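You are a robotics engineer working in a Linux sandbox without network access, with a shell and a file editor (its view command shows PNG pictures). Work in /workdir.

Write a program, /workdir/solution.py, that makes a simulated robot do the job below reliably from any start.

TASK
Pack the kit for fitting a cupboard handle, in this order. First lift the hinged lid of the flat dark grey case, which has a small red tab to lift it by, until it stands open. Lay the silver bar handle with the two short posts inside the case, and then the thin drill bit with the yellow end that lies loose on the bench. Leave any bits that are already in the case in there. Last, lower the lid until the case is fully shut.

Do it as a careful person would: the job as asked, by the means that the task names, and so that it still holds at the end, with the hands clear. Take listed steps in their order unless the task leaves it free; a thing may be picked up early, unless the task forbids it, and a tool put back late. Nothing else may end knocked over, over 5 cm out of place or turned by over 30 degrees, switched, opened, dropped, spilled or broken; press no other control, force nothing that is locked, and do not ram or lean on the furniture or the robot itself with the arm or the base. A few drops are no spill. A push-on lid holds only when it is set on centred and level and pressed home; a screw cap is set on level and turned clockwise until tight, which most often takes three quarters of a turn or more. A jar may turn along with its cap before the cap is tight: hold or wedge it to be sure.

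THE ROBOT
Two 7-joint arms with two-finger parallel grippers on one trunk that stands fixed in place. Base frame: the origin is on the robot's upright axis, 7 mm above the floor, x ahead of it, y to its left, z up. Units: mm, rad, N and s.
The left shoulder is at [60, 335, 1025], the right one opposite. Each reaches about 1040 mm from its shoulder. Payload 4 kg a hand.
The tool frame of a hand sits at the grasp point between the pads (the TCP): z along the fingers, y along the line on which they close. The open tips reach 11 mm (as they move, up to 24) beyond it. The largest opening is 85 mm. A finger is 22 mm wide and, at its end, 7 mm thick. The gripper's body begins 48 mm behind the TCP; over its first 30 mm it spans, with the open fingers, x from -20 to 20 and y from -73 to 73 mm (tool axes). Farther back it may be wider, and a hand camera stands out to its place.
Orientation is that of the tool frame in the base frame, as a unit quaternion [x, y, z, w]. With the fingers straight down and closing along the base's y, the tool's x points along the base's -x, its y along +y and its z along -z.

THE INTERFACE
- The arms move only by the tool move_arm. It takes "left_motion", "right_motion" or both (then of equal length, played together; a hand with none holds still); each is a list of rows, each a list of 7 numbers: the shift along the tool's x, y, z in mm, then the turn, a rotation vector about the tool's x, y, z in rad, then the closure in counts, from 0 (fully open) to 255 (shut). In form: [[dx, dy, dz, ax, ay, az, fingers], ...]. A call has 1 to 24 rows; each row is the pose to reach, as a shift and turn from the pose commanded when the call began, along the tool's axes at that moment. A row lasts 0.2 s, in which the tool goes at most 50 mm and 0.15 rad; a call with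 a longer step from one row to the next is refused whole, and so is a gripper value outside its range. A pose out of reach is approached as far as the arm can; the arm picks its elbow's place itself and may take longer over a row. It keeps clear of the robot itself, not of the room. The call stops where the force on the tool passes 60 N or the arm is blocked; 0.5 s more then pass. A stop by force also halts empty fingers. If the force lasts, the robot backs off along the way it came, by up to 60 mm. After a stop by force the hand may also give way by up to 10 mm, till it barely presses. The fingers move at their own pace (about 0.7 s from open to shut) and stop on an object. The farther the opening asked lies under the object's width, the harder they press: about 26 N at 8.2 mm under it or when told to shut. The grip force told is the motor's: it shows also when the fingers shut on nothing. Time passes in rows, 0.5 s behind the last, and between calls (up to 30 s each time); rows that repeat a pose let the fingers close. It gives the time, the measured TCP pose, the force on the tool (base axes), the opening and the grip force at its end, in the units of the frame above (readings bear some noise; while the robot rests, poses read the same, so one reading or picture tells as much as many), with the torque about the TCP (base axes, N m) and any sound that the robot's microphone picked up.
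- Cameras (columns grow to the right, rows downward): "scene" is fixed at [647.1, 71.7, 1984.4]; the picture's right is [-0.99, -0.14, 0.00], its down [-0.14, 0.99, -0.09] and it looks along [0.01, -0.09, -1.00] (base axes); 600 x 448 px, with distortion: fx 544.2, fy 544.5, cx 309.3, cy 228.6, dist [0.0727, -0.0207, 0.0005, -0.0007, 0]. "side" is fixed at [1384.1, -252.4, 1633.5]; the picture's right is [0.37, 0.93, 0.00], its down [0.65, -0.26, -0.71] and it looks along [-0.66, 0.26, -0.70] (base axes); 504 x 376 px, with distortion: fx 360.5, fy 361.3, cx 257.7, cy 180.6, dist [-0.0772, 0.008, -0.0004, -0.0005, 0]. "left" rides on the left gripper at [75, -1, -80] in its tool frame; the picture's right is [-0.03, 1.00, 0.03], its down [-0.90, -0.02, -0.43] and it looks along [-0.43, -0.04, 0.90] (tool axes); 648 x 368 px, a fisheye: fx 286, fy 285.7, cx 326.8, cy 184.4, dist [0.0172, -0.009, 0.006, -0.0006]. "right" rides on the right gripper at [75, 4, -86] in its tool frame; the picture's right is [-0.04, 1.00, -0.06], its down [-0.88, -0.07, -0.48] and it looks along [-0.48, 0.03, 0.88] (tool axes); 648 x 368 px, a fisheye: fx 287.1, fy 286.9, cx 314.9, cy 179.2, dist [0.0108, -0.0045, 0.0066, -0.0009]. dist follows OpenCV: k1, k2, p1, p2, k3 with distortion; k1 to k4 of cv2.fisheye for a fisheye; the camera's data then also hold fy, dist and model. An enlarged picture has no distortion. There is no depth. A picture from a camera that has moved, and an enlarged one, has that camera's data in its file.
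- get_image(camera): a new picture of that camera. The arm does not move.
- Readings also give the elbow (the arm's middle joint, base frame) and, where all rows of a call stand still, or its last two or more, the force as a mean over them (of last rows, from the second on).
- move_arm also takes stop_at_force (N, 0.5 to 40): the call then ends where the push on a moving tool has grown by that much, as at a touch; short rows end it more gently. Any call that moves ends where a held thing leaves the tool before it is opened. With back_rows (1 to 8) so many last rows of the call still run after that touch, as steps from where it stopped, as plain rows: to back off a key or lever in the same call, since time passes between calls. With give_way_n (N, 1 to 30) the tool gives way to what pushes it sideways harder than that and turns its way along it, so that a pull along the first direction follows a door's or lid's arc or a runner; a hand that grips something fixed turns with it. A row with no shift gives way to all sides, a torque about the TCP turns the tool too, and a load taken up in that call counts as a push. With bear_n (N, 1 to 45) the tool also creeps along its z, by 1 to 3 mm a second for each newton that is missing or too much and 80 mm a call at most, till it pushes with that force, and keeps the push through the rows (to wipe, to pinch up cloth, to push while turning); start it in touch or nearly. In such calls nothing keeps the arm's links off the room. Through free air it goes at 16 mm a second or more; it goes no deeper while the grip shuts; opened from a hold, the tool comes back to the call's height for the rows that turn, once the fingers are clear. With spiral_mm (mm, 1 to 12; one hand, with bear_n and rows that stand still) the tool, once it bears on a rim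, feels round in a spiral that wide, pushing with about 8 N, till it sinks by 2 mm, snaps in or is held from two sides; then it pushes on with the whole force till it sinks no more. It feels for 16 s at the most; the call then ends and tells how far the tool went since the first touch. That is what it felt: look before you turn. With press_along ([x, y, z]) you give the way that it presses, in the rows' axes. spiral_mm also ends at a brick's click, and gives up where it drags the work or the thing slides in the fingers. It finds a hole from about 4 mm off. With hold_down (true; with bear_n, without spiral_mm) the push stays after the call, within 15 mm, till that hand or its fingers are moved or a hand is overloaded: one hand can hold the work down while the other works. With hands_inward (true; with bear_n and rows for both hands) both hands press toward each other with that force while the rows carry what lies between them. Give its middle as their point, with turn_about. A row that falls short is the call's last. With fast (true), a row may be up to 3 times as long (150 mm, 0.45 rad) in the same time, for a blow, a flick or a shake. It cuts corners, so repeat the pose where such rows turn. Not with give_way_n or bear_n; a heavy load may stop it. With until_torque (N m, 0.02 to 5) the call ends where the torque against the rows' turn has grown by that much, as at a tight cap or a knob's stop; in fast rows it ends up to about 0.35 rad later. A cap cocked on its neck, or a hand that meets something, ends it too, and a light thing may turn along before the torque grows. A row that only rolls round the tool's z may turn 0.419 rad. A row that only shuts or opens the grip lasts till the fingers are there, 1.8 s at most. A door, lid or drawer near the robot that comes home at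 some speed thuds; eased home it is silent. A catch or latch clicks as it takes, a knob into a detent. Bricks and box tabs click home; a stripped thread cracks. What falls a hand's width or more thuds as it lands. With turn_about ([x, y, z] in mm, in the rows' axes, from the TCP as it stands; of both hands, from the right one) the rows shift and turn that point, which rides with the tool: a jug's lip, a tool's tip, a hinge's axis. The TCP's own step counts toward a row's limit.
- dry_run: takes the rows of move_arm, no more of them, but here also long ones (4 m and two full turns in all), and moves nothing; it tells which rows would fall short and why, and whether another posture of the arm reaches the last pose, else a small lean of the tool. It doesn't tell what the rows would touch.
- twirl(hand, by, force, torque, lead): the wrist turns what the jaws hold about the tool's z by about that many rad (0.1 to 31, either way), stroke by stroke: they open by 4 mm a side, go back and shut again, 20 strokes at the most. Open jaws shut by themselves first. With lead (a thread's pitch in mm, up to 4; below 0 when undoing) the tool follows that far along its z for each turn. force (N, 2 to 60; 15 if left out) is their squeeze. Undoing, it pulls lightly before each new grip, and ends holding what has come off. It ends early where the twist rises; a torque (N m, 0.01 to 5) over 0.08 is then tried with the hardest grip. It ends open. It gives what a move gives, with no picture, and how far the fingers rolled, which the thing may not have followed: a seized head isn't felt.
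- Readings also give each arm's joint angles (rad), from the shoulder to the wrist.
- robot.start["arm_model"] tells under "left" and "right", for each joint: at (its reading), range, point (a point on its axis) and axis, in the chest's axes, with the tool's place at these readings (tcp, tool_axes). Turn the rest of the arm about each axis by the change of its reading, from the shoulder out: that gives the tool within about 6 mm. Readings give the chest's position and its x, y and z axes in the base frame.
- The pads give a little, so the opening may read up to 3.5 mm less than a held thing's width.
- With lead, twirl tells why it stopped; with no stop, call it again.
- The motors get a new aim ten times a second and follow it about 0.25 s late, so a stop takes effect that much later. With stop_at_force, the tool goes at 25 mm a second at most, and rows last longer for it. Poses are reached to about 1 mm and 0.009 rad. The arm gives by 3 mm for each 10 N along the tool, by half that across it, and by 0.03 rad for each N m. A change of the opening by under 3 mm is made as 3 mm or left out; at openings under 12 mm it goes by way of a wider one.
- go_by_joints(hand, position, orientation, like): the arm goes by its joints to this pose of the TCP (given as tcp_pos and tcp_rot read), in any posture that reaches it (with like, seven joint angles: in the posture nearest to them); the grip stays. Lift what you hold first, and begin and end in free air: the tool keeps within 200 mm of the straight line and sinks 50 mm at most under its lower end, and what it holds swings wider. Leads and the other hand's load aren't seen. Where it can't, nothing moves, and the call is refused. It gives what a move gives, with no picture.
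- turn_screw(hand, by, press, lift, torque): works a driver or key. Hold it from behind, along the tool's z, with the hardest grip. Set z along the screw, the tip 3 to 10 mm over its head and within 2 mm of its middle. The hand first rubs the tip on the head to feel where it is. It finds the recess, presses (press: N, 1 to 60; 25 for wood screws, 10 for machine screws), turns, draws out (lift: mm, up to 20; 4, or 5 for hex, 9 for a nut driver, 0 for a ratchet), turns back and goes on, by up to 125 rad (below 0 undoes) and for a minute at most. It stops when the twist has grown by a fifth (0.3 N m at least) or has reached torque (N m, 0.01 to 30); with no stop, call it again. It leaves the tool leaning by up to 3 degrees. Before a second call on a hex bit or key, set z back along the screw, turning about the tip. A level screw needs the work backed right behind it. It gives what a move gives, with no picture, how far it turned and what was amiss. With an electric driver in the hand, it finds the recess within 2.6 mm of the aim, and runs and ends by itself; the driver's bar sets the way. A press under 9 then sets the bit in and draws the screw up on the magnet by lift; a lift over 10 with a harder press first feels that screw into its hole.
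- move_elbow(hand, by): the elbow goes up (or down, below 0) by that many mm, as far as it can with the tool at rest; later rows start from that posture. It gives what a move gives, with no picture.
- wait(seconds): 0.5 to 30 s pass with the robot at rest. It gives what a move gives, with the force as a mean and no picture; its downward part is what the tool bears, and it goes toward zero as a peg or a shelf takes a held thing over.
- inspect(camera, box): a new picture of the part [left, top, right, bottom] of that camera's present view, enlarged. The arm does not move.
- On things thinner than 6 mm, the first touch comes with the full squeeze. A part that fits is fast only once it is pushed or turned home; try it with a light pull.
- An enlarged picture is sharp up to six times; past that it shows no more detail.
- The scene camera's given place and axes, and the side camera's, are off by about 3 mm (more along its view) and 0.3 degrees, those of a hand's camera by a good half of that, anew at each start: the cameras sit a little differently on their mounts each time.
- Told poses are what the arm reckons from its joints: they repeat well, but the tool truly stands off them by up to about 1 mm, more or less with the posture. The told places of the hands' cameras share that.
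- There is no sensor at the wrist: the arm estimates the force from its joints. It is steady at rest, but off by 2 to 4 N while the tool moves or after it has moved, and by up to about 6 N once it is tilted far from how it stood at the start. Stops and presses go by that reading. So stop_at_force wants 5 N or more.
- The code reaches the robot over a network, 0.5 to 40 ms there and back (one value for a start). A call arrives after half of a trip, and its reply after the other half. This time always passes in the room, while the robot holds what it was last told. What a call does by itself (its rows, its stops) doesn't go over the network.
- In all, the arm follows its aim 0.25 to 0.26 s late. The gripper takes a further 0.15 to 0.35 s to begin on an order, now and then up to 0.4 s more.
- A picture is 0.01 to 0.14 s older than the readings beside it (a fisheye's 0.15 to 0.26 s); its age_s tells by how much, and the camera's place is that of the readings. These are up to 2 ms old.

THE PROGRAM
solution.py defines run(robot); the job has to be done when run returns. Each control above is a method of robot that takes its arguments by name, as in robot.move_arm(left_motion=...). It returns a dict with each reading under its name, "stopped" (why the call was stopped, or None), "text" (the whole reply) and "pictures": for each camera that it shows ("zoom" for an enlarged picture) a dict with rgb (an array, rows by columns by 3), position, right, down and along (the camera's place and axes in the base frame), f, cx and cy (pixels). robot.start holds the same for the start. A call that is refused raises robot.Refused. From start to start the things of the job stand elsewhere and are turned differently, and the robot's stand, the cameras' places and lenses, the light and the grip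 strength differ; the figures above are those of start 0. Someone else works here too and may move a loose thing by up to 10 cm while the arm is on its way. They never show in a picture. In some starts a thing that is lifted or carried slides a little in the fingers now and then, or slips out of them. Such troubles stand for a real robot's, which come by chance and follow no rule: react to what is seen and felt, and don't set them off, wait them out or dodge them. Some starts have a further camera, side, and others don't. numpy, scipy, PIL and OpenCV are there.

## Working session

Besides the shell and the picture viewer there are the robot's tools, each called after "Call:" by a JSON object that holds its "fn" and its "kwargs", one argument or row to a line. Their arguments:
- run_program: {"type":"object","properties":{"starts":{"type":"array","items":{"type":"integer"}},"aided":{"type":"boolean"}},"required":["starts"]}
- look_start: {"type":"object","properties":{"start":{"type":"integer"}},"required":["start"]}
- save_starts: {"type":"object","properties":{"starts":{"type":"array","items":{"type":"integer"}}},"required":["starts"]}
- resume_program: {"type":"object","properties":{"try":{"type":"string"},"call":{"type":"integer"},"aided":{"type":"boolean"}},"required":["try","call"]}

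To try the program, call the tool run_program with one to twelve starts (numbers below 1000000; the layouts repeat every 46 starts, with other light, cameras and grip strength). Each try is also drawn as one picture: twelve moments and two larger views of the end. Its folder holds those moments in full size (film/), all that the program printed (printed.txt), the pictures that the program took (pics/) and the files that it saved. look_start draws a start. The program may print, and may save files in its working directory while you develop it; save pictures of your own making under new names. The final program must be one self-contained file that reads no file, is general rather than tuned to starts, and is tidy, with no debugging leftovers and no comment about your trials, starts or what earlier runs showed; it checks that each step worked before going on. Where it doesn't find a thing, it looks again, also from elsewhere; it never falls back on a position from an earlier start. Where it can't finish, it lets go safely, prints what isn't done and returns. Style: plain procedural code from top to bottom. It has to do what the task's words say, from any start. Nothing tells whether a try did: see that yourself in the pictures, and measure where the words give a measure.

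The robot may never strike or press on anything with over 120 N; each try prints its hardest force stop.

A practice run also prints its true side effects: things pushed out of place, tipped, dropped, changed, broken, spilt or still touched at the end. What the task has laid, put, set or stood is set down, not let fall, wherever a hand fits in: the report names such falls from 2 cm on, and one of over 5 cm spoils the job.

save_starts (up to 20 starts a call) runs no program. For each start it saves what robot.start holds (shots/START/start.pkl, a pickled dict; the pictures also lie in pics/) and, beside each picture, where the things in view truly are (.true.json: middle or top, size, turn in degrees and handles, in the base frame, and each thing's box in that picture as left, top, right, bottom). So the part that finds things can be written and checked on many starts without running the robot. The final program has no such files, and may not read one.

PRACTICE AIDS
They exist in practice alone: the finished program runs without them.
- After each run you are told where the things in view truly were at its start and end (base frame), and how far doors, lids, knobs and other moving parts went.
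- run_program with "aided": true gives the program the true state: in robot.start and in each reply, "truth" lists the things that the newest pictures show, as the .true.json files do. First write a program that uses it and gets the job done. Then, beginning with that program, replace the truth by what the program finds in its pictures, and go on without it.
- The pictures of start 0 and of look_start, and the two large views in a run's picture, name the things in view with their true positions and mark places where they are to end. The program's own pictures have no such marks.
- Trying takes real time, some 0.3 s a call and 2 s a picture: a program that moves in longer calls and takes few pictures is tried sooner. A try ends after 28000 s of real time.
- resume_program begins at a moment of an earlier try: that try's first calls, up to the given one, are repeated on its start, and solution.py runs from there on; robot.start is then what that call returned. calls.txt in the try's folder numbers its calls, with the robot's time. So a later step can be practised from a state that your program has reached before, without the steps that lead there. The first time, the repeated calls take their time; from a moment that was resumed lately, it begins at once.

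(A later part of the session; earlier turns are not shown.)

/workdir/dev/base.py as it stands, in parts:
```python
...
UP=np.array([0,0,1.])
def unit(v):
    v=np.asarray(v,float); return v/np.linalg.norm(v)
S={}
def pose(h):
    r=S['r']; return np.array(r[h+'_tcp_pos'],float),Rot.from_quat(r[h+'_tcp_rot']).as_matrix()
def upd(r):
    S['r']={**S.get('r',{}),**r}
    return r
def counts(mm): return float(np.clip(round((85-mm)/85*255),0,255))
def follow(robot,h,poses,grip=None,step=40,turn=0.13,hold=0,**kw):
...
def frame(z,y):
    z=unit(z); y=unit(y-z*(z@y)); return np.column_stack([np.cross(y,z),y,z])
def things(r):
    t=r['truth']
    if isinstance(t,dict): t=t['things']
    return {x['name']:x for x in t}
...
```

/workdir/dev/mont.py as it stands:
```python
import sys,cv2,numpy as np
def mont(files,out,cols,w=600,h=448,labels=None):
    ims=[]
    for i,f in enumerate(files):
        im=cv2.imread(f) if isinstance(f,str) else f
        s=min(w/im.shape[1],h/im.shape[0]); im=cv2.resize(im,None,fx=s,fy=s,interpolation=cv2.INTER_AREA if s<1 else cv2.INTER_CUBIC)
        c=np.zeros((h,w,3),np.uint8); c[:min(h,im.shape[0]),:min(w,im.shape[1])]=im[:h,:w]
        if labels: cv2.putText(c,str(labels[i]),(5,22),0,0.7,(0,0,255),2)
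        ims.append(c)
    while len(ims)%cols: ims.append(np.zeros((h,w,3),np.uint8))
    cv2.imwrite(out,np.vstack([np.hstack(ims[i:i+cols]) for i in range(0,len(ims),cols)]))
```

```bash
cd /workdir/runs/004_start5 && ls pics film && cut -c1-420 printed.txt | grep -v '^left_\|^right_\|^chest' | head -70; cat calls.txt | cut -c1-200 | head -8
```

```text
film:
00_0s.png
01_0s.png
02_6s.png
03_6s.png
04_11s.png
05_11s.png
06_16s.png
07_16s.png
08_21s.png
09_21s.png
10_25s.png
11_25s.png

pics:
000_left.json
000_left.png
000_right.json
000_right.png
000_scene.json
000_scene.png
000_side.json
000_side.png
001_zoom.json
001_zoom.png
002_zoom.json
002_zoom.png
003_zoom.json
003_zoom.png
007_left.json
007_left.png
009_left.json
009_left.png
010_zoom.json
010_zoom.png
014_left.json
014_left.png
016_side.json
016_side.png
018_side.json
018_side.png
021_side.json
021_side.png
023_side.json
023_side.png
026_side.json
026_side.png
029_side.json
029_side.png
{'name': 'bit case lid', 'centre': [806.0, 60.0, 881.0], 'handles': [[716.0, 58.0, 882.0]], 'moves': 'turns', 'axis': [-0.02, 1.0, 0.0], 'pivot': [889.0, 62.0, 886.0], 'now': -0.0, 'shut_open': [0.0, 100.0]}
{'name': 'bar handle', 'centre': [767.0, -214.0, 848.0], 'size': [170.0, 38.0, 12.0], 'yaw': -137.0, 'tilt': 0, 'foot_top_z': [842.0, 854.0]}
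{'name': 'drill bit', 'centre': [562.0, -188.0, 850.0], 'size': [120.0, 16.0, 16.0], 'yaw': -121.0, 'tilt': 0, 'foot_top_z': [842.0, 858.0]}
{'position': array([ 632. , -231. , 1938.2]), 'right': array([ 0.9989, -0.0462,  0.    ]), 'down': array([-0.0451, -0.9754, -0.216 ]), 'along': array([ 0.01  ,  0.2158, -0.9764]), 'f': 1653.4, 'cx': 61.5, 'cy': 319.8, 'age_s': 0.072, 'rgb': (447, 600, 3)} ['stopped', 'text', '2.71 times; it has an f, cx and cy of its own', 'truth', 'pictures']
{'position': array([ 632. , -231. , 1938.2]), 'right': array([ 0.9989, -0.0462,  0.    ]), 'down': array([-0.0451, -0.9754, -0.216 ]), 'along': array([ 0.01  ,  0.2158, -0.9764]), 'f': 3054.6, 'cx': -76.7, 'cy': -377.5, 'age_s': 0.102, 'rgb': (447, 600, 3)} ['stopped', 'text', '5.02 times; it has an f, cx and cy of its own', 'truth', 'pictures']
{'position': array([ 632. , -231. , 1938.2]), 'right': array([ 0.9989, -0.0462,  0.    ]), 'down': array([-0.0451, -0.9754, -0.216 ]), 'along': array([ 0.01  ,  0.2158, -0.9764]), 'f': 3054.5, 'cx': 507.4, 'cy': -328.3, 'age_s': 0.099, 'rgb': (447, 600, 3)} ['stopped', 'text', '5.02 times; it has an f, cx and cy of its own', 'truth', 'pictures']
5.02 times; it has an f, cx and cy of its own
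 t 3.2 pos [350.6, 137.4, 1212.3] err [ 0.   0.1 -0.4] F [-1.2, 1.7, -0.3] T [-0.25, -0.21, 0.0] open 85.2 0.0 q [0.92, 0.099, 0.401, 1.225, -0.042, 1.822, 0.065]
time_s: 3.2
left joints allow a turn about the tool's z of: [2.967, -3.142]
 t 5.7 pos [631.1, 55.9, 1015.0] err [ 0.1 -0.1 -0.9] F [2.4, 2.2, -1.6] T [-0.24, 0.14, -0.15] open 70.5 0.0 q [0.92, 0.546, 0.55, 1.421, -0.028, 0.785, -0.513]
 t 6.8 pos [680.9, 57.4, 928.7] err [-0.1  0.2 -0.6] F [-0.1, 0.2, 0.2] T [0.08, -0.13, -0.02] open 70.5 0.1 q [0.801, 0.719, 0.478, 1.398, -0.091, 0.621, -0.466]
{'position': array([ 710. ,   61.2, 1046.2]), 'right': array([ 0.0173, -0.9982, -0.0579]), 'down': array([-0.9997, -0.0161, -0.0197]), 'along': array([ 0.0187,  0.0583, -0.9982]), 'f': 862.9, 'cx': 257.4, 'cy': 235.0, 'age_s': 0.188, 'rgb': (648, 648, 3)}
 t 9.4 pos [706.6, 58.3, 885.5] err [ 0.6  0.5 -0.5] F [-2.2, -0.4, -0.2] T [0.16, -0.34, 0.17] open 70.5 0.0 q [0.747, 0.813, 0.443, 1.358, -0.115, 0.56, -0.449]
 t 10.7 pos [706.3, 58.2, 885.4] err [ 0.3  0.4 -0.6] F [-3.2, 0.6, -0.1] T [-0.18, -0.52, 0.22] open 49.7 37.1 q [0.747, 0.813, 0.443, 1.358, -0.115, 0.559, -0.449]
3 t 12.3 pos [705.6, 58.3, 894.4] err [-0.5  0.5 -0.8] F [-1.8, 0.1, -4.4] T [0.06, -0.11, -0.16] open 49.7 37.6 q [0.738, 0.803, 0.438, 1.333, -0.113, 0.604, -0.44]
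["left joints allow a turn about the tool's z of: [4.189, -3.316]"]
{'name': 'bit case lid', 'centre': [805.0, 61.0, 886.0], 'handles': [[715.0, 59.0, 891.0]], 'moves': 'turns', 'axis': [-0.02, 1.0, 0.0], 'pivot': [888.0, 62.0, 885.0], 'now': 0.1, 'shut_open': [0.0, 100.0]} {'name': 'bit case', 'centre': [806.0, 61.0, 864.0], 'size': [260.0, 160.0, 36.0], 'yaw': -89.0, 'tilt': 3, 'foot_top_z': [842.0, 886.0]}
8 t 14.1 pos [707.2, 58.7, 909.8] err [-0.   0.9 -0.6] F [0.5, 0.1, -4.3] T [0.29, 0.06, -0.02] open 49.7 36.8 q [0.728, 0.789, 0.433, 1.297, -0.112, 0.661, -0.429]
["left joints allow a turn about the tool's z of: [4.189, -3.142]"]
{'name': 'bit case lid', 'centre': [806.0, 61.0, 893.0], 'handles': [[717.0, 59.0, 906.0]], 'moves': 'turns', 'axis': [-0.02, 1.0, 0.0], 'pivot': [889.0, 63.0, 885.0], 'now': 0.1, 'shut_open': [0.0, 100.0]} {'name': 'bit case', 'centre': [805.0, 61.0, 871.0], 'size': [260.0, 160.0, 36.0], 'yaw': -89.0, 'tilt': 8, 'foot_top_z': [842.0, 900.0]}
15 t 16.0 pos [710.9, 58.3, 931.1] err [-0.2  0.4 -0.3] F [-1.0, 0.5, -2.8] T [0.33, -0.2, -0.04] open 49.7 36.8 q [0.707, 0.78, 0.424, 1.227, -0.115, 0.754, -0.419]
["left joints allow a turn about the tool's z of: [4.014, -3.142]"]
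{'name': 'bit case lid', 'centre': [808.0, 61.0, 903.0], 'handles': [[721.0, 59.0, 928.0]], 'moves': 'turns', 'axis': [-0.02, 1.0, 0.0], 'pivot': [888.0, 63.0, 884.0], 'now': 0.0, 'shut_open': [0.0, 100.0]} {'name': 'bit case', 'centre': [803.0, 61.0, 881.0], 'size': [260.0, 160.0, 36.0], 'yaw': -89.0, 'tilt': 16, 'foot_top_z': [842.0, 921.0]}
30 t 18.7 pos [726.9, 58.8, 973.0] err [-0.8  0.5 -1.1] F [-2.0, -1.7, -5.0] T [0.29, -0.08, 0.0] open 49.7 36.6 q [0.637, 0.801, 0.396, 1.002, -0.134, 0.99, -0.38]
["left joints allow a turn about the tool's z of: [3.84, -2.967]"]
{'name': 'bit case lid', 'centre': [814.0, 60.0, 920.0], 'handles': [[739.0, 59.0, 970.0]], 'moves': 'turns', 'axis': [-0.02, 1.0, 0.0], 'pivot': [885.0, 62.0, 878.0], 'now': -0.0, 'shut_open': [0.0, 100.0]} {'name': 'bit case', 'centre': [804.0, 60.0, 901.0], 'size': [260.0, 160.0, 36.0], 'yaw': -89.0, 'tilt': 34, 'foot_top_z': [842.0, 960.0]}
45 t 21.5 pos [754.3, 59.7, 1011.1] err [-0.3  0.8  0.1] F [-0.4, 0.1, -3.3] T [0.08, 0.16, 0.19] open 49.7 36.3 q [0.546, 0.902, 0.375, 0.644, -0.162, 1.281, -0.365]
["left joints allow a turn about the tool's z of: [3.665, -2.793]"]
{'name': 'bit case lid', 'centre': [819.0, 61.0, 932.0], 'handles': [[770.0, 60.0, 1008.0]], 'moves': 'turns', 'axis': [-0.02, 1.0, 0.0], 'pivot': [867.0, 62.0, 865.0], 'now': 0.0, 'shut_open': [0.0, 100.0]} {'name': 'bit case', 'centre': [801.0, 60.0, 918.0], 'size': [260.0, 160.0, 36.0], 'yaw': -89.0, 'tilt': 57, 'foot_top_z': [842.0, 995.0]}
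 t 22.8 pos [754.6, 59.6, 1010.8] err [ 0.   0.7 -0.2] F [0.0, 0.1, -1.0] T [-0.06, -0.15, 0.1] open 85.2 0.0 q [0.546, 0.904, 0.375, 0.641, -0.162, 1.281, -0.365]
time_s: 25.4
{'bit case lid': {'name': 'bit case lid', 'centre': [746.0, 59.0, 881.0], 'handles': [[655.0, 57.0, 882.0]], 'moves': 'turns', 'axis': [-0.02, 1.0, 0.0], 'pivot': [828.0, 61.0, 886.0], 'now': -0.0, 'shut_open': [0.0, 100.0]}, 'bar handle': {'name': 'bar handle', 'centre': [767.0, -214.0, 848.0], 'size': [170.0, 38.0, 12.0], 'yaw': -137.0, 'tilt': 0, 'foot_top_z': [842.0, 854.0]}, 'bit case': {'name': 'bit case', 'cen
1 0.0 s inspect
2 0.1 s inspect
3 0.1 s inspect
4 3.2 s move_arm
5 5.7 s move_arm
6 5.7 s get_image
7 6.8 s move_arm
8 6.9 s get_image
```

```bash
cd /workdir/dev && python3 -c "
from mont import mont
import glob
fs=sorted(glob.glob('../runs/004_start5/pics/*.png'))
fs=[f for f in fs if '000_' not in f]
mont(fs[:7]+fs[9:11],'m0.png',3,labels=[f[-13:] for f in fs[:7]+fs[9:11]])
"
```

```text
(no output)
```

View /workdir/dev/m0.png

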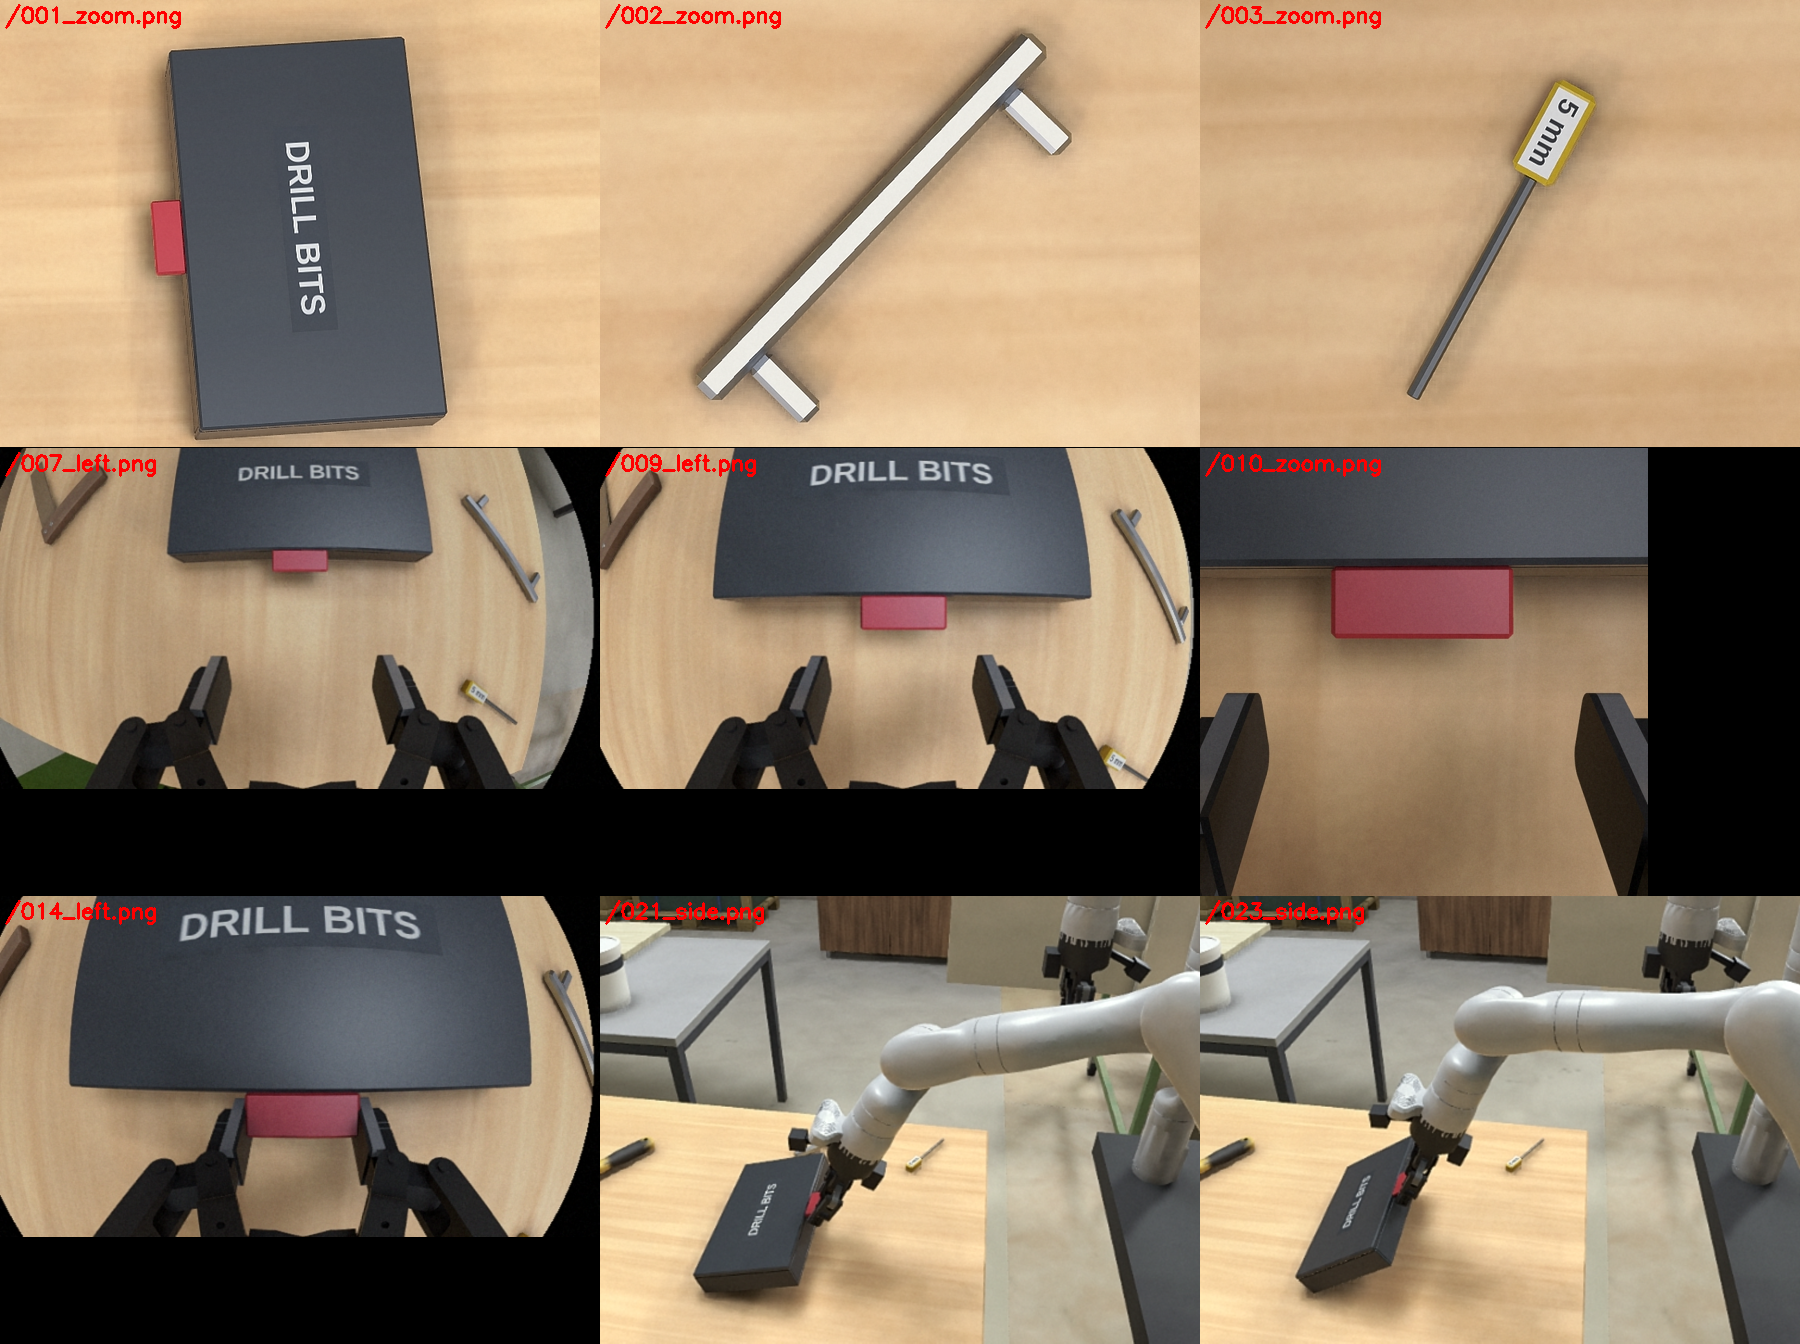

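```bash
cd /workdir && cat >> dev/base.py <<'E'
def lid(robot,tag=''):
    t=things(robot.get_image(camera='side')); L=t.get('bit case lid',{}); C=t.get('bit case',{})
    print('   ',tag,'now',L.get('now'),'pivot',L.get('pivot'),'tab',L.get('handles'),'case',C.get('centre',C.get('top')),C.get('yaw'),C.get('tilt'),[l for l in S['r']['text'].split('\n') if not l.startswith(('left','right','chest','time'))])
    return t
def rep(h,tag=''):
    r=S['r']; c=S.get(h+'cmd')
    print(tag,h,'t',r['time_s'],'err',None if c is None else np.round(pose(h)[0]-c[0],1),'F',r[h+'_force'],'T',r[h+'_ft_torque'],'open',r[h+'_opening'],r[h+'_finger_force'])
def unwind(robot,h):
    p,R=pose(h); q7=S['r'][h+'_joint angles'][6]
    s=-1 if h=='left' else 1
    follow(robot,h,[(p,R@Rot.from_rotvec([0,0,s*q7*k/3]).as_matrix()) for k in (1,2,3)],turn=0.4)
E
cat > dev/e2.py <<'E'
def run(robot):
    S.clear(); upd(robot.start)
    T=things(robot.start)
    L=T['bit case lid']; piv=np.array(L['pivot']); tab=np.array(L['handles'][0])
    f=unit((tab-piv)*[1,1,0]); ax=np.cross(f,UP)
    h='left'; unwind(robot,h)
    p,R=pose(h)
    G=frame(-UP,ax if R[:,1]@ax>0 else -ax)
    g=tab+f*5+UP*10
    follow(robot,h,[(g-G[:,2]*100,G),(g-G[:,2]*30,G)],grip=counts(70)); rep(h)
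    follow(robot,h,[(g,G)],stop_at_force=8); rep(h)
    r=follow(robot,h,[(g,G)],grip=counts(46)); rep(h); robot.get_image(camera=h)
    for a in (2,5,10,20,30,45,60,75,90,98):
        Q=Rot.from_rotvec(ax*np.radians(a)).as_matrix(); Q2=Rot.from_rotvec(ax*np.radians(a*0.0)).as_matrix()
        c=piv+Q@(tab-piv)
        r=follow(robot,h,[(c+Q2@(g-tab),Q2@G)],step=6,hold=3); rep(h,a)
        t=lid(robot)
        if a>=10 and t['bit case lid']['now']<a-7: break
E
cat dev/base.py dev/e2.py > solution.py
```

```text
(no output)
```

Call:
{"fn": "run_program", "kwargs": {
  "starts": [5,29,45,44,9,7],
  "aided": true
}}

```text
start 5: the program ran to its end; ended at 15 s after 11 calls; force stops 0; side effects: none; picture: runs/005_start5/film.png
truly, at the start (base frame, mm): bit case lid middle [806.0, 60.0, 881.0], turned to -0.0 degrees (shut 0.0, open 100.0); bar handle middle [767.0, -214.0, 848.0], turned -137.0 degrees; bit case top [808.0, 60.0, 846.0], turned -89.0 degrees; drill bit middle [562.0, -188.0, 850.0], turned -121.0 degrees
truly, at the end (base frame, mm): bit case lid middle [806.0, 60.0, 881.0], turned to -0.0 degrees (shut 0.0, open 100.0); bar handle middle [767.0, -214.0, 848.0], turned -137.0 degrees; bit case top [808.0, 60.0, 846.0], turned -89.0 degrees; drill bit middle [562.0, -188.0, 850.0], turned -121.0 degrees; bit case middle [808.0, 60.0, 860.0], turned -89.0 degrees; try square middle [893.0, 445.0, 847.0], turned 41.0 degrees
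truly, parts that move: bit case lid turns from 0 (shut) to 100 (open) degrees: -0 at the start, -0 to -0 on the way, -0 at the end
 left t 6.7 err [-31.2   7.4  88.2] F [-1.3, -0.1, 0.5] T [-0.01, -0.27, 0.02] open 70.5 0.0
 left t 8.4 err [-31.5   6.8  87.7] F [-2.2, 1.3, 1.2] T [-0.18, -0.34, 0.03] open 70.5 0.1
 left t 9.6 err [-31.5   7.8  87.9] F [-1.7, 0.9, 0.3] T [-0.14, -0.33, 0.06] open 46.4 0.2
2 left t 11.1 err [-31.6   7.5  87.7] F [-1.6, -0.6, -0.8] T [0.05, -0.32, 0.03] open 46.4 0.0
     now -0.0 pivot [889.0, 62.0, 886.0] tab [[716.0, 58.0, 882.0]] case [808.0, 60.0, 860.0] -89.0 0 []
5 left t 12.7 err [-31.5   7.6  87.6] F [-2.9, 0.1, -0.5] T [-0.11, -0.48, -0.07] open 46.4 0.1
     now -0.0 pivot [889.0, 62.0, 886.0] tab [[716.0, 58.0, 882.0]] case [808.0, 60.0, 860.0] -89.0 0 []
10 left t 14.6 err [-32.    7.7  88.1] F [-1.7, 0.1, -1.7] T [-0.05, -0.29, 0.0] open 46.4 0.0
     now -0.0 pivot [889.0, 62.0, 886.0] tab [[716.0, 58.0, 882.0]] case [808.0, 60.0, 860.0] -89.0 0 []

start 29: the program ran to its end; ended at 14 s after 11 calls; force stops 0; side effects: bit case was pushed out of place; bit case lid is still touched; picture: runs/005_start29/film.png
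truly, at the start (base frame, mm): bit case lid middle [664.0, 275.0, 893.0], turned to -0.0 degrees (shut 0.0, open 100.0); bar handle middle [797.0, 23.0, 859.0], turned -16.0 degrees; bit case top [666.0, 275.0, 857.0], turned -69.0 degrees; drill bit middle [593.0, -16.0, 861.0], turned 135.0 degrees; bit case middle [666.0, 275.0, 871.0], turned -69.0 degrees
truly, at the end (base frame, mm): bit case lid middle [665.0, 275.0, 906.0], turned to 0.0 degrees (shut 0.0, open 100.0); bar handle middle [797.0, 23.0, 859.0], turned -16.0 degrees; bit case top [661.0, 274.0, 870.0], turned -69.0 degrees; drill bit middle [593.0, -16.0, 861.0], turned 135.0 degrees; bit case middle [663.0, 274.0, 884.0], turned -69.0 degrees; try square middle [856.0, 569.0, 858.0], turned 49.0 degrees
truly, parts that move: bit case lid turns from 0 (shut) to 100 (open) degrees: -0 at the start, -0 to -0 on the way, 0 at the end
 left t 5.3 err [ 0.5 -0.1 -0.6] F [0.1, 0.3, 0.4] T [-0.09, 0.05, -0.03] open 70.4 0.1
 left t 7.0 err [-0.3  0.5 -0.3] F [0.2, 0.7, -0.4] T [-0.03, 0.13, 0.02] open 70.4 0.1
 left t 8.9 err [-0.3  0.6 -0.2] F [-0.4, 1.2, -0.3] T [-0.34, -0.14, 0.08] open 50.0 19.2
2 left t 10.4 err [-0.3  0.1 -1.4] F [-0.1, 1.3, -5.2] T [0.01, 0.16, -0.22] open 50.0 19.4
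     now 0.0 pivot [741.0, 305.0, 897.0] tab [[580.0, 242.0, 898.0]] case [665.0, 275.0, 873.0] -69.0 2 []
5 left t 12.0 err [-0.9  0.3 -2. ] F [2.0, 0.8, -6.6] T [-0.07, 0.13, -0.35] open 50.0 20.2
     now 0.0 pivot [741.0, 305.0, 897.0] tab [[580.0, 242.0, 906.0]] case [664.0, 275.0, 877.0] -69.0 4 []
10 left t 13.7 err [ 0.2  0.3 -2. ] F [0.3, 0.2, -5.0] T [-0.13, -0.08, -0.06] open 50.0 19.3
     now 0.0 pivot [742.0, 305.0, 896.0] tab [[582.0, 243.0, 921.0]] case [663.0, 274.0, 884.0] -69.0 10 []

start 45: the program ran to its end; ended at 13 s after 11 calls; force stops 0; side effects: bit case was pushed out of place; bit case lid is still touched; picture: runs/005_start45/film.png
truly, at the start (base frame, mm): bit case lid middle [602.0, 388.0, 894.0], turned to -0.0 degrees (shut 0.0, open 100.0); bar handle middle [739.0, -125.0, 860.0], turned 111.0 degrees; bit case top [604.0, 388.0, 858.0], turned -65.0 degrees; drill bit middle [571.0, -8.0, 862.0], turned 109.0 degrees; bit case middle [604.0, 388.0, 872.0], turned -65.0 degrees
truly, at the end (base frame, mm): bit case lid middle [603.0, 388.0, 908.0], turned to 0.1 degrees (shut 0.0, open 100.0); bar handle middle [739.0, -125.0, 860.0], turned 111.0 degrees; bit case top [599.0, 386.0, 872.0], turned -65.0 degrees; drill bit middle [571.0, -8.0, 862.0], turned 109.0 degrees; bit case middle [601.0, 387.0, 886.0], turned -65.0 degrees; try square middle [919.0, 465.0, 859.0], turned -20.0 degrees
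truly, parts that move: bit case lid turns from 0 (shut) to 100 (open) degrees: -0 at the start, -0 to 0.1 on the way, 0.1 at the end
 left t 5.3 err [-0.3 -1.1 -0.5] F [0.0, 0.7, -1.5] T [-0.1, -0.01, -0.04] open 70.4 0.1
 left t 7.1 err [ 0.1 -1.  -0.2] F [-0.9, 0.4, -0.4] T [-0.28, -0.17, -0.06] open 70.4 0.0
 left t 8.4 err [ 0.  -0.8 -0.1] F [-0.7, -0.2, -0.2] T [0.09, 0.01, -0.15] open 50.0 19.7
2 left t 9.9 err [ 0.5 -0.9 -0.9] F [-1.1, 0.5, -5.1] T [-0.02, 0.07, 0.03] open 50.0 19.3
     now 0.1 pivot [678.0, 423.0, 898.0] tab [[521.0, 349.0, 899.0]] case [604.0, 388.0, 874.0] -65.0 2 []
5 left t 11.4 err [ 1.2 -0.3 -1.6] F [1.4, 1.1, -6.5] T [-0.19, -0.15, -0.07] open 50.0 19.3
     now 0.1 pivot [679.0, 423.0, 897.0] tab [[522.0, 350.0, 907.0]] case [604.0, 388.0, 878.0] -65.0 4 []
10 left t 13.2 err [ 0.1 -0.9  0.8] F [-1.2, 1.4, -5.8] T [-0.32, -0.15, 0.22] open 50.0 19.4
     now 0.1 pivot [678.0, 422.0, 897.0] tab [[523.0, 350.0, 924.0]] case [601.0, 387.0, 886.0] -65.0 10 []

start 44: the program ran to its end; ended at 14 s after 11 calls; force stops 0; side effects: bit case was pushed out of place; bit case lid is still touched; picture: runs/005_start44/film.png
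truly, at the start (base frame, mm): bit case lid middle [592.0, 284.0, 891.0], turned to -0.0 degrees (shut 0.0, open 100.0); bar handle middle [781.0, -37.0, 857.0], turned 178.0 degrees; bit case top [592.0, 286.0, 855.0], turned 8.0 degrees; drill bit middle [599.0, -98.0, 859.0], turned -8.0 degrees
truly, at the end (base frame, mm): bit case lid middle [592.0, 285.0, 905.0], turned to 0.1 degrees (shut 0.0, open 100.0); bar handle middle [781.0, -37.0, 857.0], turned 178.0 degrees; bit case top [593.0, 280.0, 869.0], turned 8.0 degrees; drill bit middle [599.0, -98.0, 859.0], turned -8.0 degrees; bit case middle [592.0, 283.0, 883.0], turned 8.0 degrees
truly, parts that move: bit case lid turns from 0 (shut) to 100 (open) degrees: -0 at the start, -0 to 0.1 on the way, 0.1 at the end
 left t 5.7 err [-0.1 -0.5 -0.9] F [-0.2, -0.6, 0.0] T [0.1, 0.03, 0.1] open 70.4 0.0
 left t 7.4 err [-0.4 -0.5 -0.4] F [0.4, -0.1, 0.3] T [0.06, 0.08, 0.15] open 70.4 0.1
 left t 8.7 err [-0.1 -0.5 -0.2] F [-0.9, -0.5, 0.5] T [0.19, -0.17, 0.09] open 49.6 17.8
2 left t 10.3 err [ 0.5  0.4 -0.9] F [-1.4, -0.3, -4.0] T [0.08, -0.34, -0.02] open 49.9 17.2
     now 0.1 pivot [580.0, 367.0, 895.0] tab [[605.0, 196.0, 896.0]] case [592.0, 286.0, 871.0] 8.0 2 []
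5 left t 11.8 err [ 0.1  0.6 -1.5] F [0.2, 1.1, -4.4] T [0.07, -0.07, -0.04] open 49.9 17.7
     now 0.1 pivot [580.0, 367.0, 895.0] tab [[605.0, 196.0, 904.0]] case [592.0, 285.0, 875.0] 8.0 4 []
10 left t 14.0 err [-0.  -0.5  0.6] F [-0.7, -0.1, -4.0] T [0.1, -0.36, -0.21] open 49.9 20.0
     now 0.1 pivot [580.0, 366.0, 894.0] tab [[604.0, 197.0, 921.0]] case [592.0, 283.0, 883.0] 8.0 10 []

start 9: the program ran to its end; ended at 15 s after 11 calls; force stops 0; side effects: bit case was pushed out of place; bit case lid is still touched; picture: runs/005_start9/film.png
truly, at the start (base frame, mm): bit case lid middle [589.0, 168.0, 897.0], turned to -0.0 degrees (shut 0.0, open 100.0); bar handle middle [847.0, -148.0, 863.0], turned -99.0 degrees; bit case top [588.0, 167.0, 861.0], turned 114.0 degrees; drill bit middle [555.0, -81.0, 865.0], turned -16.0 degrees; bit case middle [588.0, 167.0, 875.0], turned 114.0 degrees
truly, at the end (base frame, mm): bit case lid middle [588.0, 168.0, 911.0], turned to 0.0 degrees (shut 0.0, open 100.0); bar handle middle [847.0, -148.0, 863.0], turned -99.0 degrees; bit case top [592.0, 170.0, 875.0], turned 114.0 degrees; drill bit middle [555.0, -81.0, 865.0], turned -16.0 degrees; bit case middle [590.0, 169.0, 889.0], turned 114.0 degrees; try square middle [804.0, 445.0, 863.0], turned -27.0 degrees
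truly, parts that move: bit case lid turns from 0 (shut) to 100 (open) degrees: -0 at the start, -0 to -0 on the way, 0 at the end
 left t 6.3 err [ 0.3 -0.1 -0.5] F [0.7, -1.6, -0.2] T [0.24, 0.26, -0.19] open 70.4 0.0
 left t 8.0 err [ 0. -0. -1.] F [-1.2, -1.3, 0.2] T [0.07, 0.11, -0.11] open 70.4 0.0
 left t 9.8 err [-0.1 -0.   0.2] F [-0.8, -0.9, 0.2] T [0.04, 0.08, -0.36] open 49.9 17.6
2 left t 11.3 err [-0.4 -0.1 -2.3] F [-1.8, -1.9, -5.2] T [0.14, 0.29, -0.16] open 49.9 17.9
     now 0.0 pivot [513.0, 134.0, 901.0] tab [[671.0, 205.0, 901.0]] case [588.0, 168.0, 877.0] 114.0 1 []
5 left t 12.8 err [-0.1 -0.3 -0.5] F [-0.8, -4.0, -6.0] T [0.66, 0.41, -0.22] open 49.5 21.1
     now 0.0 pivot [513.0, 134.0, 901.0] tab [[671.0, 205.0, 912.0]] case [589.0, 168.0, 882.0] 114.0 5 []
10 left t 14.5 err [ 0.  -0.3 -0. ] F [-1.6, -2.1, -6.8] T [0.42, 0.06, -0.32] open 49.9 21.0
     now 0.0 pivot [513.0, 134.0, 900.0] tab [[669.0, 204.0, 927.0]] case [590.0, 169.0, 889.0] 114.0 10 []

start 7: the program ran to its end; ended at 15 s after 11 calls; force stops 0; side effects: bit case was pushed out of place; bit case lid is still touched; picture: runs/005_start7/film.png
truly, at the start (base frame, mm): bit case lid middle [577.0, 354.0, 891.0], turned to -0.0 degrees (shut 0.0, open 100.0); bar handle middle [709.0, -214.0, 857.0], turned 4.0 degrees; bit case top [578.0, 353.0, 855.0], turned -154.0 degrees; drill bit middle [515.0, 71.0, 859.0], turned 118.0 degrees; bit case middle [578.0, 353.0, 869.0], turned -154.0 degrees
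truly, at the end (base frame, mm): bit case lid middle [578.0, 354.0, 905.0], turned to 0.1 degrees (shut 0.0, open 100.0); bar handle middle [709.0, -214.0, 857.0], turned 4.0 degrees; bit case top [576.0, 358.0, 869.0], turned -154.0 degrees; drill bit middle [515.0, 71.0, 859.0], turned 118.0 degrees; bit case middle [577.0, 356.0, 883.0], turned -154.0 degrees; try square middle [892.0, 475.0, 857.0], turned 36.0 degrees
truly, parts that move: bit case lid turns from 0 (shut) to 100 (open) degrees: -0 at the start, -0 to 0.1 on the way, 0.1 at the end
 left t 6.2 err [ 0.7 -0.   0.2] F [0.8, 0.3, 0.3] T [-0.22, 0.05, 0.1] open 70.4 0.0
 left t 8.0 err [ 0.3 -0.6  0.2] F [0.3, 0.9, 2.5] T [-0.19, 0.25, 0.09] open 70.4 0.1
 left t 9.8 err [ 0.3 -0.5  0.2] F [-0.5, 0.1, 0.9] T [0.13, -0.09, 0.15] open 50.0 20.0
2 left t 11.4 err [ 0.4 -0.3 -1.5] F [-0.7, -0.5, -3.3] T [-0.04, -0.02, -0.29] open 50.0 19.4
     now 0.1 pivot [613.0, 280.0, 895.0] tab [[539.0, 436.0, 896.0]] case [578.0, 354.0, 871.0] -155.0 1 []
5 left t 13.0 err [ 0.6 -0.5 -1.5] F [0.5, -0.6, -5.2] T [0.04, -0.09, -0.42] open 50.0 20.0
     now 0.1 pivot [614.0, 280.0, 895.0] tab [[540.0, 436.0, 905.0]] case [578.0, 354.0, 876.0] -155.0 4 []
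10 left t 14.8 err [ 0.5 -0.7  0.3] F [1.9, -0.6, -4.7] T [-0.04, 0.41, -0.05] open 50.0 19.8
     now 0.1 pivot [614.0, 280.0, 895.0] tab [[540.0, 434.0, 921.0]] case [577.0, 356.0, 883.0] -154.0 10 []
```

```bash
cd /workdir/runs && for d in $(ls -d * | tail -6); do echo == $d; cut -c1-200 $d/printed.txt | tail -n +3; done
```

```text
== 005_start29
 left t 8.9 err [-0.3  0.6 -0.2] F [-0.4, 1.2, -0.3] T [-0.34, -0.14, 0.08] open 50.0 19.2
2 left t 10.4 err [-0.3  0.1 -1.4] F [-0.1, 1.3, -5.2] T [0.01, 0.16, -0.22] open 50.0 19.4
     now 0.0 pivot [741.0, 305.0, 897.0] tab [[580.0, 242.0, 898.0]] case [665.0, 275.0, 873.0] -69.0 2 []
5 left t 12.0 err [-0.9  0.3 -2. ] F [2.0, 0.8, -6.6] T [-0.07, 0.13, -0.35] open 50.0 20.2
     now 0.0 pivot [741.0, 305.0, 897.0] tab [[580.0, 242.0, 906.0]] case [664.0, 275.0, 877.0] -69.0 4 []
10 left t 13.7 err [ 0.2  0.3 -2. ] F [0.3, 0.2, -5.0] T [-0.13, -0.08, -0.06] open 50.0 19.3
     now 0.0 pivot [742.0, 305.0, 896.0] tab [[582.0, 243.0, 921.0]] case [663.0, 274.0, 884.0] -69.0 10 []
== 005_start44
 left t 8.7 err [-0.1 -0.5 -0.2] F [-0.9, -0.5, 0.5] T [0.19, -0.17, 0.09] open 49.6 17.8
2 left t 10.3 err [ 0.5  0.4 -0.9] F [-1.4, -0.3, -4.0] T [0.08, -0.34, -0.02] open 49.9 17.2
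     now 0.1 pivot [580.0, 367.0, 895.0] tab [[605.0, 196.0, 896.0]] case [592.0, 286.0, 871.0] 8.0 2 []
5 left t 11.8 err [ 0.1  0.6 -1.5] F [0.2, 1.1, -4.4] T [0.07, -0.07, -0.04] open 49.9 17.7
     now 0.1 pivot [580.0, 367.0, 895.0] tab [[605.0, 196.0, 904.0]] case [592.0, 285.0, 875.0] 8.0 4 []
10 left t 14.0 err [-0.  -0.5  0.6] F [-0.7, -0.1, -4.0] T [0.1, -0.36, -0.21] open 49.9 20.0
     now 0.1 pivot [580.0, 366.0, 894.0] tab [[604.0, 197.0, 921.0]] case [592.0, 283.0, 883.0] 8.0 10 []
== 005_start45
 left t 8.4 err [ 0.  -0.8 -0.1] F [-0.7, -0.2, -0.2] T [0.09, 0.01, -0.15] open 50.0 19.7
2 left t 9.9 err [ 0.5 -0.9 -0.9] F [-1.1, 0.5, -5.1] T [-0.02, 0.07, 0.03] open 50.0 19.3
     now 0.1 pivot [678.0, 423.0, 898.0] tab [[521.0, 349.0, 899.0]] case [604.0, 388.0, 874.0] -65.0 2 []
5 left t 11.4 err [ 1.2 -0.3 -1.6] F [1.4, 1.1, -6.5] T [-0.19, -0.15, -0.07] open 50.0 19.3
     now 0.1 pivot [679.0, 423.0, 897.0] tab [[522.0, 350.0, 907.0]] case [604.0, 388.0, 878.0] -65.0 4 []
10 left t 13.2 err [ 0.1 -0.9  0.8] F [-1.2, 1.4, -5.8] T [-0.32, -0.15, 0.22] open 50.0 19.4
     now 0.1 pivot [678.0, 422.0, 897.0] tab [[523.0, 350.0, 924.0]] case [601.0, 387.0, 886.0] -65.0 10 []
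== 005_start5
 left t 9.6 err [-31.5   7.8  87.9] F [-1.7, 0.9, 0.3] T [-0.14, -0.33, 0.06] open 46.4 0.2
2 left t 11.1 err [-31.6   7.5  87.7] F [-1.6, -0.6, -0.8] T [0.05, -0.32, 0.03] open 46.4 0.0
     now -0.0 pivot [889.0, 62.0, 886.0] tab [[716.0, 58.0, 882.0]] case [808.0, 60.0, 860.0] -89.0 0 []
5 left t 12.7 err [-31.5   7.6  87.6] F [-2.9, 0.1, -0.5] T [-0.11, -0.48, -0.07] open 46.4 0.1
     now -0.0 pivot [889.0, 62.0, 886.0] tab [[716.0, 58.0, 882.0]] case [808.0, 60.0, 860.0] -89.0 0 []
10 left t 14.6 err [-32.    7.7  88.1] F [-1.7, 0.1, -1.7] T [-0.05, -0.29, 0.0] open 46.4 0.0
     now -0.0 pivot [889.0, 62.0, 886.0] tab [[716.0, 58.0, 882.0]] case [808.0, 60.0, 860.0] -89.0 0 []
== 005_start7
 left t 9.8 err [ 0.3 -0.5  0.2] F [-0.5, 0.1, 0.9] T [0.13, -0.09, 0.15] open 50.0 20.0
2 left t 11.4 err [ 0.4 -0.3 -1.5] F [-0.7, -0.5, -3.3] T [-0.04, -0.02, -0.29] open 50.0 19.4
     now 0.1 pivot [613.0, 280.0, 895.0] tab [[539.0, 436.0, 896.0]] case [578.0, 354.0, 871.0] -155.0 1 []
5 left t 13.0 err [ 0.6 -0.5 -1.5] F [0.5, -0.6, -5.2] T [0.04, -0.09, -0.42] open 50.0 20.0
     now 0.1 pivot [614.0, 280.0, 895.0] tab [[540.0, 436.0, 905.0]] case [578.0, 354.0, 876.0] -155.0 4 []
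10 left t 14.8 err [ 0.5 -0.7  0.3] F [1.9, -0.6, -4.7] T [-0.04, 0.41, -0.05] open 50.0 19.8
     now 0.1 pivot [614.0, 280.0, 895.0] tab [[540.0, 434.0, 921.0]] case [577.0, 356.0, 883.0] -154.0 10 []
== 005_start9
 left t 9.8 err [-0.1 -0.   0.2] F [-0.8, -0.9, 0.2] T [0.04, 0.08, -0.36] open 49.9 17.6
2 left t 11.3 err [-0.4 -0.1 -2.3] F [-1.8, -1.9, -5.2] T [0.14, 0.29, -0.16] open 49.9 17.9
     now 0.0 pivot [513.0, 134.0, 901.0] tab [[671.0, 205.0, 901.0]] case [588.0, 168.0, 877.0] 114.0 1 []
5 left t 12.8 err [-0.1 -0.3 -0.5] F [-0.8, -4.0, -6.0] T [0.66, 0.41, -0.22] open 49.5 21.1
     now 0.0 pivot [513.0, 134.0, 901.0] tab [[671.0, 205.0, 912.0]] case [589.0, 168.0, 882.0] 114.0 5 []
10 left t 14.5 err [ 0.  -0.3 -0. ] F [-1.6, -2.1, -6.8] T [0.42, 0.06, -0.32] open 49.9 21.0
     now 0.0 pivot [513.0, 134.0, 900.0] tab [[669.0, 204.0, 927.0]] case [590.0, 169.0, 889.0] 114.0 10 []
```

```bash
cd /workdir && cat >> dev/base.py <<'E'
import builtins
def print(*a):
    with open('log.txt','a') as f: builtins.print(*a,file=f)
def notes(r): return [l for l in r['text'].split('\n') if not l.startswith(('left_','right_','chest','time','left joints','right joints'))]
def goto(robot,h,poses,**kw):
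    r=follow(robot,h,poses,**kw)
    if notes(r): print('NOTE',notes(r))
    if S.get(h+'cmd') is not None and np.linalg.norm(S[h+'cmd'][0]-pose(h)[0])>15: print('SHORT',h,S[h+'cmd'][0]-pose(h)[0],r[h+'_joint angles']); S[h+'cmd']=None
    return r
E
cat > dev/e3.py <<'E'
def run(robot):
    S.clear(); upd(robot.start)
    T=things(robot.start)
    L=T['bit case lid']; piv=np.array(L['pivot']); tab=np.array(L['handles'][0])
    f=unit((tab-piv)*[1,1,0]); ax=np.cross(f,UP)
    h,o=('left','right') if f[1]>0 else ('right','left')
    for k,s in (('left',1),('right',-1)):
        p,R=pose(k); goto(robot,k,[(np.array([450,300*s,1150.]),R)]); unwind(robot,k)
    p,R=pose(h)
    t=np.radians(10)
    G=frame(-UP*np.cos(t)-f*np.sin(t),ax if R[:,1]@ax>0 else -ax)
    g=tab+f*7+UP*10
    goto(robot,h,[(g-G[:,2]*100,G),(g-G[:,2]*30,G)],grip=counts(70))
    goto(robot,h,[(g,G)],stop_at_force=8)
    r=goto(robot,h,[(g,G)],grip=counts(46)); rep(h)
    p,R=pose(o); t=np.radians(20)
    H=frame(-UP*np.cos(t)+f*np.sin(t),ax if R[:,1]@ax>0 else -ax)
    c=piv+f*18
    goto(robot,o,[(c-H[:,2]*120,H),(c-H[:,2]*24+UP*15,H)],grip=255); rep(o)
    r=upd(robot.move_arm(**{o+'_motion':[[0]*6+[255]]*10},bear_n=35,hold_down=True,press_along=[float(x) for x in H.T@-UP])); rep(o); print(notes(r)); S[o+'cmd']=None
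    lid(robot)
    for a in (1,2,3,5,7,10,14,20,30,45,60,75,90,98):
        if a==20:
            p,R=pose(o); goto(robot,o,[(p+UP*30,R),(p+UP*100-f*200,R)]); rep(h); lid(robot,'released')
        Q=Rot.from_rotvec(ax*np.radians(a)).as_matrix(); Q2=Rot.from_rotvec(ax*np.radians(a*0.0)).as_matrix()
        c=piv+Q@(tab-piv)
        r=goto(robot,h,[(c+Q2@(g-tab),Q2@G)],step=4,hold=3); rep(h,a)
        t=lid(robot)
        if a>=10 and t['bit case lid']['now']<a-7: break
E
cat dev/base.py dev/e3.py > solution.py
```

```text
(no output)
```

Call:
{"fn": "run_program", "kwargs": {
  "starts": [17,36],
  "aided": true
}}

```text
start 17: the program ran to its end; ended at 32 s after 22 calls; force stops 0; side effects: bit case lid is still touched; picture: runs/006_start17/film.png
truly, at the start (base frame, mm): bit case lid middle [619.0, 82.0, 881.0], turned to -0.0 degrees (shut 0.0, open 100.0); bar handle middle [700.0, -238.0, 847.0], turned 36.0 degrees; bit case top [620.0, 84.0, 845.0], turned -14.0 degrees; drill bit middle [526.0, -178.0, 849.0], turned 82.0 degrees; bit case middle [620.0, 84.0, 859.0], turned -14.0 degrees
truly, at the end (base frame, mm): bit case lid middle [621.0, 87.0, 892.0], turned to 0.1 degrees (shut 0.0, open 100.0); bar handle middle [700.0, -238.0, 847.0], turned 36.0 degrees; bit case top [620.0, 84.0, 857.0], turned -15.0 degrees; drill bit middle [526.0, -178.0, 849.0], turned 82.0 degrees; bit case middle [620.0, 86.0, 870.0], turned -15.0 degrees; try square middle [875.0, 386.0, 847.0], turned 22.0 degrees
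truly, parts that move: bit case lid turns from 0 (shut) to 100 (open) degrees: -0 at the start, -0 to 0.1 on the way, 0.1 at the end

start 36: the program ran to its end; ended at 30 s after 22 calls; force stops 0; side effects: bit case was pushed out of place; bit case lid is still touched; picture: runs/006_start36/film.png
truly, at the start (base frame, mm): bit case lid middle [630.0, 143.0, 885.0], turned to -0.0 degrees (shut 0.0, open 100.0); bar handle middle [716.0, -129.0, 851.0], turned 78.0 degrees; bit case top [630.0, 141.0, 850.0], turned 168.0 degrees; drill bit middle [526.0, -137.0, 854.0], turned -150.0 degrees; bit case middle [630.0, 141.0, 864.0], turned 168.0 degrees
truly, at the end (base frame, mm): bit case lid middle [630.0, 140.0, 898.0], turned to 0.1 degrees (shut 0.0, open 100.0); bar handle middle [716.0, -129.0, 851.0], turned 78.0 degrees; bit case top [630.0, 144.0, 862.0], turned 168.0 degrees; drill bit middle [526.0, -137.0, 854.0], turned -150.0 degrees; bit case middle [630.0, 142.0, 876.0], turned 168.0 degrees; try square middle [858.0, 368.0, 851.0], turned 9.0 degrees
truly, parts that move: bit case lid turns from 0 (shut) to 100 (open) degrees: -0 at the start, -0 to 0.2 on the way, 0.1 at the end
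```

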